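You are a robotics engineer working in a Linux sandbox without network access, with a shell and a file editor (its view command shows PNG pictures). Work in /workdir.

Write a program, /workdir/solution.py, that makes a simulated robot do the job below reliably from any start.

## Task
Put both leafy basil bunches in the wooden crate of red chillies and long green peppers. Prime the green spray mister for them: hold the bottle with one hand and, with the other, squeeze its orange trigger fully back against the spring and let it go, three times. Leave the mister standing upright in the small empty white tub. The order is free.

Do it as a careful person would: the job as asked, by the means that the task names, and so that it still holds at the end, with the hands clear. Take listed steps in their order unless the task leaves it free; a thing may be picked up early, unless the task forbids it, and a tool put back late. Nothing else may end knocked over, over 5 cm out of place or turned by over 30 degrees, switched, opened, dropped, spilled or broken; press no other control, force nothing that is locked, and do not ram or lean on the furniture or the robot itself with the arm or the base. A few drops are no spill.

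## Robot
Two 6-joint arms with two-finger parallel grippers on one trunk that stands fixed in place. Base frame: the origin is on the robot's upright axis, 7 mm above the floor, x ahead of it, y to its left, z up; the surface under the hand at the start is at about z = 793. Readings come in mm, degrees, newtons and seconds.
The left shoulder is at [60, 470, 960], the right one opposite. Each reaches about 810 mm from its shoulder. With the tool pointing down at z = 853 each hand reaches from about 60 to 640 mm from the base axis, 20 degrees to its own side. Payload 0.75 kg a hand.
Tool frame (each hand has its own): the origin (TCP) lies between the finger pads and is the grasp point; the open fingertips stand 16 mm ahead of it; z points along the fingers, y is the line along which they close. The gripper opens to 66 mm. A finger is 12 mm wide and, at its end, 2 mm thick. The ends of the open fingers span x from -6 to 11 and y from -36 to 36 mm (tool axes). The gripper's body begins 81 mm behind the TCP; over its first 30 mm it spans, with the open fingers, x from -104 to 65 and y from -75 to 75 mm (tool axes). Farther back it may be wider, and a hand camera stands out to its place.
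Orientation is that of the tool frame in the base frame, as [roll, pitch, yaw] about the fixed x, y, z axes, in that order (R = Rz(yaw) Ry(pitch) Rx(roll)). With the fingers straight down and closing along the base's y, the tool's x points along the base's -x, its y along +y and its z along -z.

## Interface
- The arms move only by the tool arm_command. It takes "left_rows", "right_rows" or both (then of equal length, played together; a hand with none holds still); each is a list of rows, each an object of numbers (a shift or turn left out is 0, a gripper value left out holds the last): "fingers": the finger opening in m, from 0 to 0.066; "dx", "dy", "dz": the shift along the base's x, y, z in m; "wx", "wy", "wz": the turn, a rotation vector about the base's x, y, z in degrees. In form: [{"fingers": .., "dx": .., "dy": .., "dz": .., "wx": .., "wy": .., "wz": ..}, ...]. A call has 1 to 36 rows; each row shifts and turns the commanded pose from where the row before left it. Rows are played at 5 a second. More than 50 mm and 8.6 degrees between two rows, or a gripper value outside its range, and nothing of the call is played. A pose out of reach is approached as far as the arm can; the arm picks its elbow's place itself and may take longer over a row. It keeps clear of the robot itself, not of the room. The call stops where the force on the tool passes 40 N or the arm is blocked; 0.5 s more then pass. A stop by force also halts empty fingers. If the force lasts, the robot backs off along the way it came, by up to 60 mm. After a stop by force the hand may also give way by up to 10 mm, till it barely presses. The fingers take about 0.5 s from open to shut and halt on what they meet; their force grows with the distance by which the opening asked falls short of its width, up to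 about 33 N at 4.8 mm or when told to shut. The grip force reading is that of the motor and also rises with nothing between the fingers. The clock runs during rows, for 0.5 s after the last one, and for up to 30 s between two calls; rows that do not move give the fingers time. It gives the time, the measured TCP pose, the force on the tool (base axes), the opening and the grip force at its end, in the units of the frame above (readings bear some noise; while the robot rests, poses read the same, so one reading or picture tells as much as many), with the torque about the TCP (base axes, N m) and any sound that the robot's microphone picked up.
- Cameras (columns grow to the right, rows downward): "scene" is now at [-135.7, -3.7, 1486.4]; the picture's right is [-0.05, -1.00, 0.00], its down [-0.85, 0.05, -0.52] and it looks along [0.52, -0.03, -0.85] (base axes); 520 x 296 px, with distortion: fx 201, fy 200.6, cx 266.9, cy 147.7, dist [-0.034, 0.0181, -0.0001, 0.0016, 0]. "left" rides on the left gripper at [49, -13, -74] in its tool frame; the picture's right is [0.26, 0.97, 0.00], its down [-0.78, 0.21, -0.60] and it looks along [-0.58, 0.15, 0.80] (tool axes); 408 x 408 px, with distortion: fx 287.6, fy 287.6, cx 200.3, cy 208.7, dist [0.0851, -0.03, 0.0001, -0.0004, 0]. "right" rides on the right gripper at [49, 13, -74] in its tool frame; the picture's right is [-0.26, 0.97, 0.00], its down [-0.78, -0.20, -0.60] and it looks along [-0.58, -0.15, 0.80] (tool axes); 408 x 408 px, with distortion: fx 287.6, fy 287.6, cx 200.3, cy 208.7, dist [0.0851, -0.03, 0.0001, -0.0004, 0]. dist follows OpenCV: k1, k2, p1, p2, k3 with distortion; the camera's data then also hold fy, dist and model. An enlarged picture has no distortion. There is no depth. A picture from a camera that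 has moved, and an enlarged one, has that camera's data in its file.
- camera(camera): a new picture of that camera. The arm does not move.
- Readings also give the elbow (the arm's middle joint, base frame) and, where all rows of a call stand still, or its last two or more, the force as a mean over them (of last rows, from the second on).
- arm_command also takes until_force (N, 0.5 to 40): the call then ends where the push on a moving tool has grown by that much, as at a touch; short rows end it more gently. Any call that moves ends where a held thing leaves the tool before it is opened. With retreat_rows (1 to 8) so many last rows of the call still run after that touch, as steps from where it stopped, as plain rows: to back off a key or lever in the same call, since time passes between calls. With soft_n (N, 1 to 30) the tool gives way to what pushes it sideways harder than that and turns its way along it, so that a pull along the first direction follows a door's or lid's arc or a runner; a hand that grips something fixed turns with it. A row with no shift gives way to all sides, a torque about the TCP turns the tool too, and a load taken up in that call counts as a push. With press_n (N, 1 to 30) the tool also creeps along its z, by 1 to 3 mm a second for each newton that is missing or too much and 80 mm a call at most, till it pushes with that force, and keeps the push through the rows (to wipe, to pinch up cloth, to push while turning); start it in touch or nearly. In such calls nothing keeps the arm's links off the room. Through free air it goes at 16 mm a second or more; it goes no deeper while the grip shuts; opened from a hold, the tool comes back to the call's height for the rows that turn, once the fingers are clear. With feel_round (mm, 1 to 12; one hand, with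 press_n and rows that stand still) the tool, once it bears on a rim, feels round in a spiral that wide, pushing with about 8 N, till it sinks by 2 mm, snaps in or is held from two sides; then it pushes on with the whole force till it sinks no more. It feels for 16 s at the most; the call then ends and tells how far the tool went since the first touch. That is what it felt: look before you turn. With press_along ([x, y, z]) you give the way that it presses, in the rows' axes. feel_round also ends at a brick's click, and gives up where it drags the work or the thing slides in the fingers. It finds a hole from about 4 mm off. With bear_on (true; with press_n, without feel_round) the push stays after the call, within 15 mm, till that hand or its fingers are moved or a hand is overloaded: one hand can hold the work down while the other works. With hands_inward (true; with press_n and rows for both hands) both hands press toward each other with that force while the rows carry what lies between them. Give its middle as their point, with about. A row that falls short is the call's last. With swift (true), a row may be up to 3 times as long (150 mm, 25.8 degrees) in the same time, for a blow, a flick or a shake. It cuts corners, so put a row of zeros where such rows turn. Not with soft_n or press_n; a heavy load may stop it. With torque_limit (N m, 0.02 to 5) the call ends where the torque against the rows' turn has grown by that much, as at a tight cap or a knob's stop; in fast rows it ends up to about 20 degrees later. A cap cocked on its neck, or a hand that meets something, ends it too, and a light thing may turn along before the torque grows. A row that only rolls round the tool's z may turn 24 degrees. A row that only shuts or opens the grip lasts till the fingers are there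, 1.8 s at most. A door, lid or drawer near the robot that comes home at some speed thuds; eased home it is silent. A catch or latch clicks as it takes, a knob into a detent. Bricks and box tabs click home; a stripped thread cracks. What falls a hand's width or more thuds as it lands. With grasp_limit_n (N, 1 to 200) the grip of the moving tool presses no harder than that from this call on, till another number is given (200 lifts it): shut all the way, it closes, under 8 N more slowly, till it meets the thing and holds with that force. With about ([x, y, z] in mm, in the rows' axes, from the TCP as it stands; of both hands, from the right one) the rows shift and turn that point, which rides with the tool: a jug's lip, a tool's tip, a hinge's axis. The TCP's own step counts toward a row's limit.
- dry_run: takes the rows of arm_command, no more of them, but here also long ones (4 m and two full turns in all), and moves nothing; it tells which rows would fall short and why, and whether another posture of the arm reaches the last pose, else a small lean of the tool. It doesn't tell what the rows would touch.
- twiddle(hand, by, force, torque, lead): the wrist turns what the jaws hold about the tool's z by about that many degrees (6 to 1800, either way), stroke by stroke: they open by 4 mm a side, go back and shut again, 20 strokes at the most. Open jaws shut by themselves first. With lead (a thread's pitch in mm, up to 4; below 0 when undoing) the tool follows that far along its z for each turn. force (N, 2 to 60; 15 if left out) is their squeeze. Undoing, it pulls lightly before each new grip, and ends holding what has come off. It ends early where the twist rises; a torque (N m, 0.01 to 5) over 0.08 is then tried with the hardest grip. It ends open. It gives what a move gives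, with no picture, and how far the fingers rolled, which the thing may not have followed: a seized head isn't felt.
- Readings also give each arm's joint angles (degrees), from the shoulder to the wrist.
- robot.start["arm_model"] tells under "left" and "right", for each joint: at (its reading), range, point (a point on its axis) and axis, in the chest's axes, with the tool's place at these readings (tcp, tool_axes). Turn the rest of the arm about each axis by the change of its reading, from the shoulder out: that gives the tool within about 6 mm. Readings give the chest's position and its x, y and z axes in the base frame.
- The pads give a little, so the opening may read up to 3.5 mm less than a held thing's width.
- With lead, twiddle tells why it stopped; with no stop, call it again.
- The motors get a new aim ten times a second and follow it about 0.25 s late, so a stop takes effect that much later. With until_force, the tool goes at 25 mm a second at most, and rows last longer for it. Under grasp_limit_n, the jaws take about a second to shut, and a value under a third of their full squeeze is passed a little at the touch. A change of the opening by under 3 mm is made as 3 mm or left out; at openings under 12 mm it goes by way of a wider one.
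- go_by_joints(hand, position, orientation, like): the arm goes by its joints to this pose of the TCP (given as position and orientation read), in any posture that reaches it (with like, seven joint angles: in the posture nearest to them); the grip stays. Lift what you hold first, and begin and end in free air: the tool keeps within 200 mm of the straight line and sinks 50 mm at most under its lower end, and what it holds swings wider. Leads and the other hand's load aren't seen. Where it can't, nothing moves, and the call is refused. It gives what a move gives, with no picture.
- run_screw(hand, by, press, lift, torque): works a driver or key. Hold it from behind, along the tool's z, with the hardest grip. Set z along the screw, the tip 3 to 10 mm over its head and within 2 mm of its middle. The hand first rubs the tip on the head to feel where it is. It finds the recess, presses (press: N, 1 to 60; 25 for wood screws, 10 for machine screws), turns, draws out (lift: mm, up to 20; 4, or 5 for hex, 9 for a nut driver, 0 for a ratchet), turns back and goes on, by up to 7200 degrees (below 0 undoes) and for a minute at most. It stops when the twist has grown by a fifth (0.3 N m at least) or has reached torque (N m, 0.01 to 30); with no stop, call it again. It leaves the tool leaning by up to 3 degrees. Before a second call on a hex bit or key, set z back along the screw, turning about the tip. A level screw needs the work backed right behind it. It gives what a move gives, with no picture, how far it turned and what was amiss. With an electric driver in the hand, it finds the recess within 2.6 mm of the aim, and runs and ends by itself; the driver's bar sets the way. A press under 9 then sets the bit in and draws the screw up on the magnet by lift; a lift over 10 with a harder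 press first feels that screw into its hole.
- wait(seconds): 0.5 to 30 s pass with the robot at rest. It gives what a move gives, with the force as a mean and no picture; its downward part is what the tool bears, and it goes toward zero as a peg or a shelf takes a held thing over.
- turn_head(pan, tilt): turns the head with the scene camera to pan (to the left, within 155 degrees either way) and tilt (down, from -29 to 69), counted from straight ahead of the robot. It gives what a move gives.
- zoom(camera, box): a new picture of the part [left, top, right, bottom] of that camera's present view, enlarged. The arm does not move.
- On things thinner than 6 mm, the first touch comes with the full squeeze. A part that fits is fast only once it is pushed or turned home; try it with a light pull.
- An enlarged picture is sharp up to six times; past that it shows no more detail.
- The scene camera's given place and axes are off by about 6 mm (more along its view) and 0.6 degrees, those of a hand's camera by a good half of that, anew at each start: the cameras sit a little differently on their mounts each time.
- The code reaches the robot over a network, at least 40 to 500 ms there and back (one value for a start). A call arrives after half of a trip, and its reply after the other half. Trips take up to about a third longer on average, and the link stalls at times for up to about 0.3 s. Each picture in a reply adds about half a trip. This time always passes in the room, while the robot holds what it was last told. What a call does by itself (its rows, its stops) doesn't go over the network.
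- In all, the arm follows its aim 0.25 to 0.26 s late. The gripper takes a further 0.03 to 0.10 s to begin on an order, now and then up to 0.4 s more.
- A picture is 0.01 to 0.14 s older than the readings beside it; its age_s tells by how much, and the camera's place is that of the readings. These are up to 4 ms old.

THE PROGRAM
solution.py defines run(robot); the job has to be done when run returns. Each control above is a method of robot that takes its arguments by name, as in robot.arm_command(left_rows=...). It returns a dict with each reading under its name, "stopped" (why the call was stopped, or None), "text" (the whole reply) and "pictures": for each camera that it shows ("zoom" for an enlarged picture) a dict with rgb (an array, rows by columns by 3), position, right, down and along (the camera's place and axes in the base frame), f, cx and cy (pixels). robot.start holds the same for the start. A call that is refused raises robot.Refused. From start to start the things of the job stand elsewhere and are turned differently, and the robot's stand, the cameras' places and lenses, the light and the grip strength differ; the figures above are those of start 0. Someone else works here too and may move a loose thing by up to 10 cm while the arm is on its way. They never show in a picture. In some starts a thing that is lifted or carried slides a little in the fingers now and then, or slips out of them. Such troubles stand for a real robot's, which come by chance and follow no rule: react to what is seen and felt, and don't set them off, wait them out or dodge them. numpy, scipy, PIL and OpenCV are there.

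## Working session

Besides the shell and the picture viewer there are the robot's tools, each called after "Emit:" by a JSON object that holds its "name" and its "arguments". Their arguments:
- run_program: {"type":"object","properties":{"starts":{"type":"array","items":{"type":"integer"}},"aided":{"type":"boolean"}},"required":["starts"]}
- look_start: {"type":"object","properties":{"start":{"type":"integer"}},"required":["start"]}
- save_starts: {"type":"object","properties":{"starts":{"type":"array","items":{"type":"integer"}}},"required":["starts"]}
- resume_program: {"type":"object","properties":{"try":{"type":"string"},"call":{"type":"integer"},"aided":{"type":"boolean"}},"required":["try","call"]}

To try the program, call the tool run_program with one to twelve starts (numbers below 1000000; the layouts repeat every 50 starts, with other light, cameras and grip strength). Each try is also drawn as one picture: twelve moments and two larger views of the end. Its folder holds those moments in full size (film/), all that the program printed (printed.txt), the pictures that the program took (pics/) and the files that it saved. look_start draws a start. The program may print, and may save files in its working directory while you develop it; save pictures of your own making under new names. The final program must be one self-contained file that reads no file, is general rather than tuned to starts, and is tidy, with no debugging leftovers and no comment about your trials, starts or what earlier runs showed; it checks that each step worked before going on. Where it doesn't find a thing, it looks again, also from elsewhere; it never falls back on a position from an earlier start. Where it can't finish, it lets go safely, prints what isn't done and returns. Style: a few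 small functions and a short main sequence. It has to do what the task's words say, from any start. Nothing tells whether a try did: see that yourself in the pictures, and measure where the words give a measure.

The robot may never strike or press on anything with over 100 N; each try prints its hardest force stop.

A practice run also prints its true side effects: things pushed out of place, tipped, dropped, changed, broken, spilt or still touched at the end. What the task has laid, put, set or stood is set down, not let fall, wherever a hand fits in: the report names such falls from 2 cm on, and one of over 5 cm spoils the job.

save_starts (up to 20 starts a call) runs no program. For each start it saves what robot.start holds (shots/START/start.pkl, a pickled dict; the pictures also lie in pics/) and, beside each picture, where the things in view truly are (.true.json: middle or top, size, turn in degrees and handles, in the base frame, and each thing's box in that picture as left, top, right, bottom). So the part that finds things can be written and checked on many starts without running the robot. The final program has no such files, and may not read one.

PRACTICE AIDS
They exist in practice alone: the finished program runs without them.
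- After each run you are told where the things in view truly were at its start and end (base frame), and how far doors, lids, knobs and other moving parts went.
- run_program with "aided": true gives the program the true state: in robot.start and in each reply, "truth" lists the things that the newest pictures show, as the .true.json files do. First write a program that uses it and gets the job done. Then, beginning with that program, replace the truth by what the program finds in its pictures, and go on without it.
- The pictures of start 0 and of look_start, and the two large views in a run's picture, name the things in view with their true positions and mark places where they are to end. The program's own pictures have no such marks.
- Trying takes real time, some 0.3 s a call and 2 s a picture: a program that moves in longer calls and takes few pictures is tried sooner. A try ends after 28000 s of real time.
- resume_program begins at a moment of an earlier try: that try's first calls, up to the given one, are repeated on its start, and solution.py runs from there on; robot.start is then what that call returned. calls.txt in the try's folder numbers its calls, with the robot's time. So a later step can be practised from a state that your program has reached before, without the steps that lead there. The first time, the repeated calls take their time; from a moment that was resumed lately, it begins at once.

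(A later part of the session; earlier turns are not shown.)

Emit:
{"name": "run_program", "arguments": {"starts": [23,3,7,14,16,21,27,29,34,36], "aided": true}}

```text
start 23: the program ran to its end; ended at 465 s after 236 calls; force stops 0; side effects: none; picture: runs/020_start23/film.png
truly, at the start (base frame, mm): basil bunch middle [435.0, 48.0, 827.0], turned 4.0 degrees; chilli crate middle [469.0, 300.0, 831.0], turned -86.0 degrees; basil bunch middle [432.0, -119.0, 819.0], turned 110.0 degrees; water mister middle [474.0, -242.0, 903.0], turned 146.0 degrees; small serving tub top [588.0, -78.0, 793.0], turned 2.0 degrees; red chilli middle [395.0, 224.0, 803.0], turned 112.0 degrees; red chilli middle [430.0, 186.0, 803.0], turned 10.0 degrees; red chilli middle [454.0, 219.0, 802.0], turned -173.0 degrees; long green pepper middle [384.0, 356.0, 859.0], turned -105.0 degrees; long green pepper middle [431.0, 316.0, 842.0], turned 89.0 degrees; red chilli middle [463.0, 202.0, 805.0], turned -165.0 degrees; long green pepper middle [369.0, 325.0, 817.0], turned 94.0 degrees; long green pepper middle [432.0, 355.0, 865.0], turned 98.0 degrees; red chilli middle [480.0, 194.0, 819.0], turned -171.0 degrees; long green pepper middle [408.0, 355.0, 850.0], turned -94.0 degrees; long green pepper middle [390.0, 323.0, 814.0], turned 90.0 degrees
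truly, at the end (base frame, mm): basil bunch middle [533.0, 219.0, 870.0], turned 101.0 degrees; chilli crate middle [469.0, 298.0, 831.0], turned -85.0 degrees; basil bunch middle [423.0, 223.0, 857.0], turned 138.0 degrees; water mister middle [586.0, -76.0, 906.0], turned -174.0 degrees; water mister trigger middle [617.0, -72.0, 974.0], turned to -0.0 degrees (shut 0.0, open 20.0); long green pepper middle [374.0, 377.0, 849.0], turned -94.0 degrees; long green pepper middle [386.0, 353.0, 855.0], turned -106.0 degrees; long green pepper middle [434.0, 350.0, 864.0], turned 100.0 degrees; long green pepper middle [410.0, 351.0, 848.0], turned -95.0 degrees; long green pepper middle [403.0, 361.0, 832.0], turned -100.0 degrees; long green pepper middle [459.0, 426.0, 826.0], turned 4.0 degrees; long green pepper middle [428.0, 435.0, 803.0], turned -4.0 degrees; long green pepper middle [421.0, 395.0, 806.0], turned -36.0 degrees; long green pepper middle [466.0, 323.0, 859.0], turned 101.0 degrees; long green pepper middle [472.0, 451.0, 803.0], turned -11.0 degrees; long green pepper middle [471.0, 392.0, 820.0], turned 35.0 degrees
truly, parts that move: water mister trigger turns from 0 (shut) to 20 (open) degrees: -0 at the start, -0 to 20 on the way, -0 at the end
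Done.

start 3: the program ran to its end; ended at 506 s after 265 calls; force stops 0; side effects: yellow tomato was pushed out of place; yellow tomato was pushed out of place; yellow tomato was pushed out of place; picture: runs/020_start3/film.png
truly, at the start (base frame, mm): basil bunch middle [340.0, 2.0, 829.0], turned 5.0 degrees; chilli crate middle [372.0, 254.0, 834.0], turned -85.0 degrees; basil bunch middle [348.0, -87.0, 821.0], turned 5.0 degrees; water mister middle [374.0, -199.0, 905.0], turned 110.0 degrees; water mister trigger middle [384.0, -227.0, 973.0], turned to -0.0 degrees (shut 0.0, open 20.0); small serving tub top [507.0, -192.0, 796.0], turned 8.0 degrees; red chilli middle [334.0, 140.0, 805.0], turned 10.0 degrees; red chilli middle [282.0, 175.0, 804.0], turned 103.0 degrees; red chilli middle [298.0, 178.0, 806.0], turned 112.0 degrees; red chilli middle [357.0, 173.0, 805.0], turned -173.0 degrees; red chilli middle [384.0, 148.0, 821.0], turned -170.0 degrees; red chilli middle [366.0, 156.0, 808.0], turned -164.0 degrees; long green pepper middle [334.0, 270.0, 844.0], turned 89.0 degrees; red chilli middle [381.0, 186.0, 821.0], turned -165.0 degrees; red chilli middle [378.0, 122.0, 803.0], turned -13.0 degrees; long green pepper middle [370.0, 284.0, 863.0], turned 104.0 degrees
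truly, at the end (base frame, mm): basil bunch middle [436.0, 171.0, 864.0], turned 92.0 degrees; chilli crate middle [369.0, 254.0, 834.0], turned -86.0 degrees; basil bunch middle [348.0, 173.0, 869.0], turned 125.0 degrees; water mister middle [515.0, -190.0, 909.0], turned -171.0 degrees; water mister trigger middle [545.0, -185.0, 977.0], turned to -0.0 degrees (shut 0.0, open 20.0); long green pepper middle [272.0, 334.0, 849.0], turned -98.0 degrees; long green pepper middle [336.0, 306.0, 867.0], turned 101.0 degrees; long green pepper middle [361.0, 382.0, 828.0], turned 3.0 degrees; long green pepper middle [286.0, 312.0, 847.0], turned -105.0 degrees; orange tomato middle [529.0, 440.0, 892.0], turned -73.0 degrees; long green pepper middle [313.0, 309.0, 850.0], turned -96.0 degrees; long green pepper middle [330.0, 391.0, 806.0], turned -5.0 degrees; long green pepper middle [374.0, 407.0, 806.0], turned -11.0 degrees; long green pepper middle [304.0, 317.0, 834.0], turned -99.0 degrees; long green pepper middle [372.0, 347.0, 823.0], turned 35.0 degrees; long green pepper middle [368.0, 279.0, 861.0], turned 102.0 degrees
truly, parts that move: water mister trigger turns from 0 (shut) to 20 (open) degrees: -0 at the start, -0 to 20 on the way, -0 at the end
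Looking again: the basil is not where it was
Done.

start 7: the program ran to its end; ended at 404 s after 221 calls; force stops 0; side effects: none; picture: runs/020_start7/film.png
truly, at the start (base frame, mm): basil bunch middle [322.0, -65.0, 827.0], turned -3.0 degrees; chilli crate middle [387.0, 182.0, 832.0], turned -93.0 degrees; basil bunch middle [310.0, -237.0, 819.0], turned 43.0 degrees; water mister middle [368.0, -382.0, 903.0], turned 140.0 degrees; small serving tub top [441.0, -237.0, 794.0], turned 85.0 degrees; orange tomato middle [568.0, 337.0, 900.0], turned -82.0 degrees; pickling cucumber middle [591.0, -249.0, 940.0], turned 91.0 degrees; yellow plum tomato middle [666.0, 442.0, 921.0], turned 20.0 degrees; long green pepper middle [393.0, 310.0, 827.0], turned -4.0 degrees; small serving tub middle [441.0, -237.0, 818.0], turned 85.0 degrees; yellow plum tomato middle [661.0, 371.0, 919.0], turned -35.0 degrees; long green pepper middle [410.0, 333.0, 804.0], turned -18.0 degrees; long green pepper middle [358.0, 241.0, 865.0], turned 91.0 degrees; orange tomato middle [639.0, 287.0, 947.0], turned -70.0 degrees; long green pepper middle [303.0, 272.0, 849.0], turned -102.0 degrees; orange tomato middle [581.0, 255.0, 914.0], turned -75.0 degrees
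truly, at the end (base frame, mm): basil bunch middle [446.0, 90.0, 864.0], turned 79.0 degrees; chilli crate middle [388.0, 181.0, 832.0], turned -93.0 degrees; basil bunch middle [361.0, 100.0, 864.0], turned 102.0 degrees; water mister middle [440.0, -228.0, 907.0], turned -95.0 degrees; water mister trigger middle [443.0, -198.0, 975.0], turned to -0.0 degrees (shut 0.0, open 20.0); small serving tub top [441.0, -237.0, 793.0], turned 85.0 degrees; long green pepper middle [301.0, 272.0, 846.0], turned -105.0 degrees; long green pepper middle [312.0, 247.0, 853.0], turned -113.0 degrees; long green pepper middle [395.0, 309.0, 826.0], turned -2.0 degrees; long green pepper middle [365.0, 322.0, 804.0], turned -12.0 degrees; long green pepper middle [360.0, 237.0, 865.0], turned 92.0 degrees; long green pepper middle [336.0, 241.0, 848.0], turned -102.0 degrees; long green pepper middle [411.0, 332.0, 804.0], turned -18.0 degrees; long green pepper middle [331.0, 251.0, 832.0], turned -107.0 degrees; orange tomato middle [568.0, 337.0, 900.0], turned -82.0 degrees; long green pepper middle [353.0, 282.0, 806.0], turned -43.0 degrees
truly, parts that move: water mister trigger turns from 0 (shut) to 20 (open) degrees: -0 at the start, -0 to 20 on the way, -0 at the end
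Looking again: the left arm does not reach
Done.

start 14: the program ran to its end; ended at 693 s after 456 calls; force stops 0; side effects: yellow tomato was pushed out of place; yellow tomato was pushed out of place; picture: runs/020_start14/film.png
truly, at the start (base frame, mm): basil bunch middle [375.0, 9.0, 846.0], turned -5.0 degrees; chilli crate middle [449.0, 253.0, 851.0], turned -95.0 degrees; basil bunch middle [367.0, -80.0, 838.0], turned -5.0 degrees; water mister middle [506.0, -288.0, 922.0], turned 160.0 degrees; small serving tub top [502.0, -154.0, 813.0], turned -95.0 degrees; red chilli middle [364.0, 190.0, 822.0], turned 102.0 degrees; red chilli middle [421.0, 175.0, 822.0], turned 177.0 degrees; red chilli middle [427.0, 157.0, 825.0], turned -174.0 degrees; red chilli middle [443.0, 146.0, 838.0], turned -180.0 degrees; red chilli middle [446.0, 184.0, 838.0], turned -175.0 degrees; long green pepper middle [414.0, 274.0, 861.0], turned 80.0 degrees; small serving tub middle [502.0, -154.0, 837.0], turned -95.0 degrees; long green pepper middle [375.0, 321.0, 878.0], turned -114.0 degrees; red chilli middle [486.0, 127.0, 823.0], turned 168.0 degrees; long green pepper middle [355.0, 294.0, 836.0], turned 84.0 degrees; long green pepper middle [452.0, 283.0, 880.0], turned 94.0 degrees
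truly, at the end (base frame, mm): basil bunch middle [505.0, 162.0, 888.0], turned 82.0 degrees; chilli crate middle [450.0, 252.0, 851.0], turned -95.0 degrees; basil bunch middle [404.0, 171.0, 893.0], turned 63.0 degrees; water mister middle [497.0, -147.0, 926.0], turned -94.0 degrees; water mister trigger middle [499.0, -116.0, 994.0], turned to -0.0 degrees (shut 0.0, open 20.0); small serving tub top [502.0, -153.0, 813.0], turned -95.0 degrees; long green pepper middle [366.0, 347.0, 866.0], turned -107.0 degrees; long green pepper middle [377.0, 323.0, 863.0], turned -114.0 degrees; long green pepper middle [401.0, 315.0, 865.0], turned -111.0 degrees; long green pepper middle [430.0, 304.0, 883.0], turned 88.0 degrees; long green pepper middle [397.0, 325.0, 849.0], turned -107.0 degrees; long green pepper middle [432.0, 394.0, 823.0], turned -15.0 degrees; long green pepper middle [462.0, 380.0, 845.0], turned -5.0 degrees; long green pepper middle [419.0, 356.0, 825.0], turned -46.0 degrees; long green pepper middle [356.0, 293.0, 835.0], turned 84.0 degrees; long green pepper middle [478.0, 403.0, 823.0], turned -20.0 degrees
truly, parts that move: water mister trigger turns from 0 (shut) to 20 (open) degrees: -0 at the start, -0 to 20 on the way, -0 at the end
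Looking again: the basil is not where it was
Looking again: the basil is not where it was
Not done: both basil bunches in the crate

start 16: the program ran to its end; ended at 455 s after 247 calls; force stops 0; side effects: none; picture: runs/020_start16/film.png
truly, at the start (base frame, mm): basil bunch middle [325.0, -37.0, 841.0], turned -4.0 degrees; chilli crate middle [394.0, 208.0, 846.0], turned -94.0 degrees; basil bunch middle [342.0, -183.0, 833.0], turned -138.0 degrees; water mister middle [307.0, -305.0, 917.0], turned -31.0 degrees; water mister trigger middle [281.0, -289.0, 985.0], turned to -0.0 degrees (shut 0.0, open 20.0); small serving tub top [468.0, -321.0, 808.0], turned 84.0 degrees; pickling cucumber middle [604.0, -304.0, 934.0], turned -69.0 degrees; pickling cucumber middle [591.0, -226.0, 954.0], turned 90.0 degrees; pickling cucumber middle [597.0, -314.0, 906.0], turned -84.0 degrees; small serving tub middle [468.0, -321.0, 832.0], turned 84.0 degrees; pickling cucumber middle [631.0, -296.0, 944.0], turned 111.0 degrees; pickling cucumber middle [590.0, -227.0, 909.0], turned 118.0 degrees; red chilli middle [391.0, 101.0, 833.0], turned -179.0 degrees; red chilli middle [375.0, 112.0, 820.0], turned -173.0 degrees; pickling cucumber middle [620.0, -389.0, 901.0], turned -89.0 degrees; red chilli middle [368.0, 130.0, 817.0], turned 178.0 degrees
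truly, at the end (base frame, mm): basil bunch middle [446.0, 140.0, 890.0], turned 78.0 degrees; chilli crate middle [394.0, 208.0, 846.0], turned -94.0 degrees; basil bunch middle [345.0, 141.0, 880.0], turned 102.0 degrees; water mister middle [469.0, -316.0, 921.0], turned -97.0 degrees; water mister trigger middle [472.0, -286.0, 989.0], turned to -0.0 degrees (shut 0.0, open 20.0); small serving tub top [468.0, -320.0, 808.0], turned 84.0 degrees; long green pepper middle [312.0, 300.0, 863.0], turned -103.0 degrees; long green pepper middle [320.0, 275.0, 872.0], turned -113.0 degrees; long green pepper middle [368.0, 266.0, 879.0], turned 91.0 degrees; long green pepper middle [343.0, 270.0, 863.0], turned -102.0 degrees; long green pepper middle [403.0, 336.0, 841.0], turned -5.0 degrees; long green pepper middle [374.0, 349.0, 818.0], turned -13.0 degrees; long green pepper middle [338.0, 280.0, 847.0], turned -108.0 degrees; long green pepper middle [420.0, 359.0, 818.0], turned -19.0 degrees; long green pepper middle [361.0, 310.0, 821.0], turned -44.0 degrees; long green pepper middle [410.0, 301.0, 835.0], turned 25.0 degrees
truly, parts that move: water mister trigger turns from 0 (shut) to 20 (open) degrees: -0 at the start, -0 to 19.3 on the way, -0 at the end
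Looking again: the basil is not where it was
Looking again: the right arm does not reach
Done.

start 21: the program ran to its end; ended at 549 s after 361 calls; force stops 0; side effects: none; picture: runs/020_start21/film.png
truly, at the start (base frame, mm): basil bunch middle [393.0, 7.0, 844.0], turned -7.0 degrees; chilli crate middle [473.0, 248.0, 848.0], turned -97.0 degrees; basil bunch middle [350.0, -171.0, 836.0], turned -12.0 degrees; water mister middle [521.0, -299.0, 920.0], turned 171.0 degrees; water mister trigger middle [552.0, -304.0, 988.0], turned to -0.0 degrees (shut 0.0, open 20.0); small serving tub top [522.0, -182.0, 810.0], turned -20.0 degrees; small serving tub middle [522.0, -182.0, 835.0], turned -20.0 degrees; red chilli middle [387.0, 188.0, 820.0], turned 101.0 degrees; red chilli middle [443.0, 172.0, 819.0], turned 176.0 degrees; red chilli middle [449.0, 153.0, 822.0], turned -176.0 degrees; red chilli middle [465.0, 142.0, 836.0], turned 179.0 degrees; pickling cucumber middle [649.0, -194.0, 956.0], turned 87.0 degrees; red chilli middle [469.0, 180.0, 836.0], turned -176.0 degrees; pink beef tomato middle [528.0, 19.0, 844.0], turned -88.0 degrees; pickling cucumber middle [643.0, -165.0, 908.0], turned 83.0 degrees; pickling cucumber middle [648.0, -195.0, 912.0], turned 115.0 degrees
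truly, at the end (base frame, mm): basil bunch middle [524.0, 158.0, 886.0], turned 81.0 degrees; chilli crate middle [473.0, 248.0, 848.0], turned -97.0 degrees; basil bunch middle [434.0, 180.0, 881.0], turned 82.0 degrees; water mister middle [531.0, -186.0, 923.0], turned 162.0 degrees; water mister trigger middle [561.0, -195.0, 991.0], turned to -0.0 degrees (shut 0.0, open 20.0); small serving tub top [522.0, -182.0, 810.0], turned -20.0 degrees; long green pepper middle [395.0, 344.0, 866.0], turned -106.0 degrees; long green pepper middle [402.0, 319.0, 875.0], turned -116.0 degrees; long green pepper middle [425.0, 313.0, 866.0], turned -106.0 degrees; long green pepper middle [449.0, 308.0, 882.0], turned 87.0 degrees; long green pepper middle [420.0, 323.0, 849.0], turned -111.0 degrees; long green pepper middle [460.0, 391.0, 820.0], turned -15.0 degrees; long green pepper middle [488.0, 376.0, 843.0], turned -6.0 degrees; long green pepper middle [380.0, 292.0, 833.0], turned 83.0 degrees; long green pepper middle [445.0, 352.0, 823.0], turned -46.0 degrees; long green pepper middle [475.0, 275.0, 876.0], turned 91.0 degrees
truly, parts that move: water mister trigger turns from 0 (shut) to 20 (open) degrees: -0 at the start, -0 to 20 on the way, -0 at the end
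Not done: both basil bunches in the crate

start 27: the program ran to its end; ended at 364 s after 205 calls; force stops 0; side effects: none; picture: runs/020_start27/film.png
truly, at the start (base frame, mm): basil bunch middle [289.0, -102.0, 839.0], turned 1.0 degrees; chilli crate middle [338.0, 148.0, 844.0], turned -89.0 degrees; basil bunch middle [291.0, -203.0, 831.0], turned -92.0 degrees; water mister middle [347.0, -430.0, 915.0], turned -8.0 degrees; water mister trigger middle [316.0, -426.0, 983.0], turned to -0.0 degrees (shut 0.0, open 20.0); small serving tub top [433.0, -251.0, 806.0], turned -89.0 degrees; orange tomato middle [508.0, 315.0, 912.0], turned -78.0 degrees; yellow plum tomato middle [599.0, 426.0, 933.0], turned 24.0 degrees; yellow plum tomato middle [598.0, 355.0, 931.0], turned -32.0 degrees; yellow plum tomato middle [603.0, 422.0, 890.0], turned 3.0 degrees; yellow plum tomato middle [631.0, 401.0, 952.0], turned 91.0 degrees; yellow plum tomato middle [593.0, 381.0, 888.0], turned 74.0 degrees; yellow plum tomato middle [614.0, 392.0, 913.0], turned 153.0 degrees; long green pepper middle [351.0, 300.0, 816.0], turned -15.0 degrees; yellow plum tomato middle [599.0, 346.0, 888.0], turned -20.0 degrees; small tomato punnet middle [623.0, 381.0, 908.0], turned -100.0 degrees
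truly, at the end (base frame, mm): basil bunch middle [390.0, 66.0, 879.0], turned 84.0 degrees; chilli crate middle [338.0, 148.0, 844.0], turned -89.0 degrees; basil bunch middle [290.0, 79.0, 878.0], turned 112.0 degrees; water mister middle [436.0, -247.0, 919.0], turned -90.0 degrees; water mister trigger middle [436.0, -216.0, 987.0], turned to -0.0 degrees (shut 0.0, open 20.0); small serving tub top [433.0, -251.0, 806.0], turned -89.0 degrees; orange tomato middle [508.0, 315.0, 912.0], turned -78.0 degrees; yellow plum tomato middle [599.0, 426.0, 933.0], turned 24.0 degrees; pickling cucumber middle [588.0, -345.0, 932.0], turned -64.0 degrees; long green pepper middle [336.0, 277.0, 839.0], turned 0.0 degrees; long green pepper middle [351.0, 301.0, 816.0], turned -14.0 degrees; long green pepper middle [248.0, 233.0, 861.0], turned -98.0 degrees; long green pepper middle [306.0, 288.0, 816.0], turned -8.0 degrees; pickling cucumber middle [582.0, -356.0, 904.0], turned -80.0 degrees; pickling cucumber middle [612.0, -428.0, 899.0], turned -85.0 degrees; pickling cucumber middle [569.0, -269.0, 952.0], turned 95.0 degrees
truly, parts that move: water mister trigger turns from 0 (shut) to 20 (open) degrees: -0 at the start, -0 to 20 on the way, -0 at the end
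Done.

start 29: the program ran to its end; ended at 390 s after 213 calls; force stops 0; side effects: none; picture: runs/020_start29/film.png
truly, at the start (base frame, mm): basil bunch middle [295.0, -75.0, 834.0], turned -172.0 degrees; chilli crate middle [366.0, 191.0, 839.0], turned -86.0 degrees; basil bunch middle [338.0, -150.0, 827.0], turned 4.0 degrees; water mister middle [358.0, -401.0, 911.0], turned -85.0 degrees; water mister trigger middle [355.0, -370.0, 978.0], turned to -0.0 degrees (shut 0.0, open 20.0); small serving tub top [476.0, -248.0, 801.0], turned 8.0 degrees; red chilli middle [377.0, 85.0, 826.0], turned -171.0 degrees; red chilli middle [359.0, 93.0, 813.0], turned -165.0 degrees; red chilli middle [350.0, 110.0, 810.0], turned -174.0 degrees; red chilli middle [291.0, 116.0, 811.0], turned 112.0 degrees; red chilli middle [276.0, 113.0, 809.0], turned 103.0 degrees; yellow oxheart tomato middle [529.0, 74.0, 937.0], turned -74.0 degrees; red chilli middle [374.0, 123.0, 827.0], turned -165.0 degrees; red chilli middle [422.0, 73.0, 812.0], turned 177.0 degrees; pink beef tomato middle [462.0, -24.0, 834.0], turned -77.0 degrees; red chilli middle [432.0, 108.0, 848.0], turned -147.0 degrees
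truly, at the end (base frame, mm): basil bunch middle [423.0, 130.0, 883.0], turned 94.0 degrees; chilli crate middle [366.0, 191.0, 839.0], turned -86.0 degrees; basil bunch middle [323.0, 122.0, 874.0], turned 110.0 degrees; water mister middle [492.0, -248.0, 914.0], turned -173.0 degrees; water mister trigger middle [523.0, -244.0, 982.0], turned to -0.0 degrees (shut 0.0, open 20.0); small serving tub top [476.0, -248.0, 801.0], turned 8.0 degrees; orange tomato middle [527.0, 367.0, 907.0], turned -75.0 degrees; long green pepper middle [271.0, 271.0, 857.0], turned -95.0 degrees; long green pepper middle [357.0, 320.0, 834.0], turned 4.0 degrees; long green pepper middle [282.0, 247.0, 865.0], turned -106.0 degrees; long green pepper middle [370.0, 344.0, 811.0], turned -11.0 degrees; long green pepper middle [326.0, 328.0, 811.0], turned -5.0 degrees; long green pepper middle [331.0, 245.0, 873.0], turned 100.0 degrees; long green pepper middle [306.0, 246.0, 857.0], turned -94.0 degrees; yellow plum tomato middle [610.0, 483.0, 928.0], turned 27.0 degrees; long green pepper middle [300.0, 255.0, 840.0], turned -100.0 degrees
truly, parts that move: water mister trigger turns from 0 (shut) to 20 (open) degrees: -0 at the start, -0 to 20 on the way, -0 at the end
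Done.

start 34: the program ran to its end; ended at 563 s after 334 calls; force stops 0; side effects: none; picture: runs/020_start34/film.png
truly, at the start (base frame, mm): basil bunch middle [287.0, -35.0, 841.0], turned 1.0 degrees; chilli crate middle [334.0, 215.0, 845.0], turned -89.0 degrees; basil bunch middle [289.0, -124.0, 833.0], turned 1.0 degrees; water mister middle [313.0, -359.0, 917.0], turned 139.0 degrees; water mister trigger middle [336.0, -379.0, 985.0], turned to -0.0 degrees (shut 0.0, open 20.0); small serving tub top [446.0, -226.0, 807.0], turned -86.0 degrees; yellow oxheart tomato middle [491.0, 90.0, 943.0], turned -77.0 degrees; red chilli middle [340.0, 109.0, 833.0], turned -174.0 degrees; red chilli middle [290.0, 104.0, 817.0], turned 7.0 degrees; red chilli middle [332.0, 83.0, 815.0], turned -17.0 degrees; red chilli middle [323.0, 118.0, 819.0], turned -168.0 degrees; red chilli middle [315.0, 135.0, 816.0], turned -177.0 degrees; red chilli middle [397.0, 129.0, 854.0], turned -150.0 degrees; red chilli middle [339.0, 147.0, 833.0], turned -168.0 degrees; red chilli middle [385.0, 94.0, 818.0], turned 174.0 degrees; red chilli middle [256.0, 144.0, 817.0], turned 109.0 degrees
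truly, at the end (base frame, mm): basil bunch middle [394.0, 132.0, 887.0], turned 93.0 degrees; chilli crate middle [334.0, 215.0, 845.0], turned -89.0 degrees; basil bunch middle [302.0, 139.0, 898.0], turned 93.0 degrees; water mister middle [445.0, -221.0, 920.0], turned -86.0 degrees; water mister trigger middle [443.0, -190.0, 988.0], turned to -0.0 degrees (shut 0.0, open 20.0); small serving tub top [446.0, -226.0, 807.0], turned -86.0 degrees; orange tomato middle [504.0, 383.0, 914.0], turned -78.0 degrees; long green pepper middle [244.0, 300.0, 863.0], turned -98.0 degrees; long green pepper middle [332.0, 344.0, 840.0], turned 1.0 degrees; long green pepper middle [254.0, 276.0, 871.0], turned -109.0 degrees; long green pepper middle [302.0, 271.0, 879.0], turned 96.0 degrees; long green pepper middle [347.0, 368.0, 817.0], turned -14.0 degrees; long green pepper middle [302.0, 354.0, 817.0], turned -8.0 degrees; long green pepper middle [278.0, 272.0, 863.0], turned -98.0 degrees; yellow plum tomato middle [594.0, 494.0, 934.0], turned 24.0 degrees; long green pepper middle [342.0, 309.0, 835.0], turned 31.0 degrees
truly, parts that move: water mister trigger turns from 0 (shut) to 20 (open) degrees: -0 at the start, -0 to 20 on the way, -0 at the end
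Not done: both basil bunches in the crate

start 36: the program ran to its end; ended at 402 s after 225 calls; force stops 0; side effects: none; picture: runs/020_start36/film.png
truly, at the start (base frame, mm): basil bunch middle [353.0, 62.0, 845.0], turned 6.0 degrees; chilli crate middle [380.0, 315.0, 850.0], turned -84.0 degrees; basil bunch middle [374.0, -65.0, 838.0], turned 14.0 degrees; water mister middle [532.0, -221.0, 922.0], turned 177.0 degrees; water mister trigger middle [562.0, -223.0, 989.0], turned to -0.0 degrees (shut 0.0, open 20.0); small serving tub top [509.0, -74.0, 812.0], turned -84.0 degrees; red chilli middle [308.0, 237.0, 822.0], turned 113.0 degrees; red chilli middle [367.0, 233.0, 821.0], turned -172.0 degrees; red chilli middle [395.0, 209.0, 837.0], turned -169.0 degrees; red chilli middle [377.0, 217.0, 824.0], turned -163.0 degrees; red chilli middle [391.0, 247.0, 838.0], turned -164.0 degrees; long green pepper middle [342.0, 329.0, 861.0], turned 91.0 degrees; long green pepper middle [378.0, 345.0, 879.0], turned 105.0 degrees; long green pepper middle [295.0, 368.0, 878.0], turned -103.0 degrees; red chilli middle [441.0, 198.0, 823.0], turned 178.0 degrees; long green pepper middle [342.0, 369.0, 884.0], turned 100.0 degrees
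truly, at the end (base frame, mm): basil bunch middle [442.0, 252.0, 895.0], turned 93.0 degrees; chilli crate middle [380.0, 315.0, 850.0], turned -84.0 degrees; basil bunch middle [336.0, 242.0, 883.0], turned 117.0 degrees; water mister middle [506.0, -65.0, 925.0], turned -83.0 degrees; water mister trigger middle [502.0, -35.0, 993.0], turned to -0.0 degrees (shut 0.0, open 20.0); small serving tub top [509.0, -74.0, 812.0], turned -84.0 degrees; long green pepper middle [283.0, 391.0, 868.0], turned -93.0 degrees; long green pepper middle [295.0, 368.0, 877.0], turned -103.0 degrees; long green pepper middle [343.0, 369.0, 884.0], turned 100.0 degrees; long green pepper middle [318.0, 367.0, 868.0], turned -93.0 degrees; long green pepper middle [367.0, 443.0, 846.0], turned 5.0 degrees; long green pepper middle [311.0, 376.0, 852.0], turned -100.0 degrees; long green pepper middle [377.0, 344.0, 879.0], turned 105.0 degrees; long green pepper middle [366.0, 344.0, 864.0], turned 92.0 degrees; long green pepper middle [380.0, 409.0, 840.0], turned 35.0 degrees; long green pepper middle [385.0, 351.0, 862.0], turned -89.0 degrees
truly, parts that move: water mister trigger turns from 0 (shut) to 20 (open) degrees: -0 at the start, -0 to 20 on the way, -0 at the end
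Done.
```

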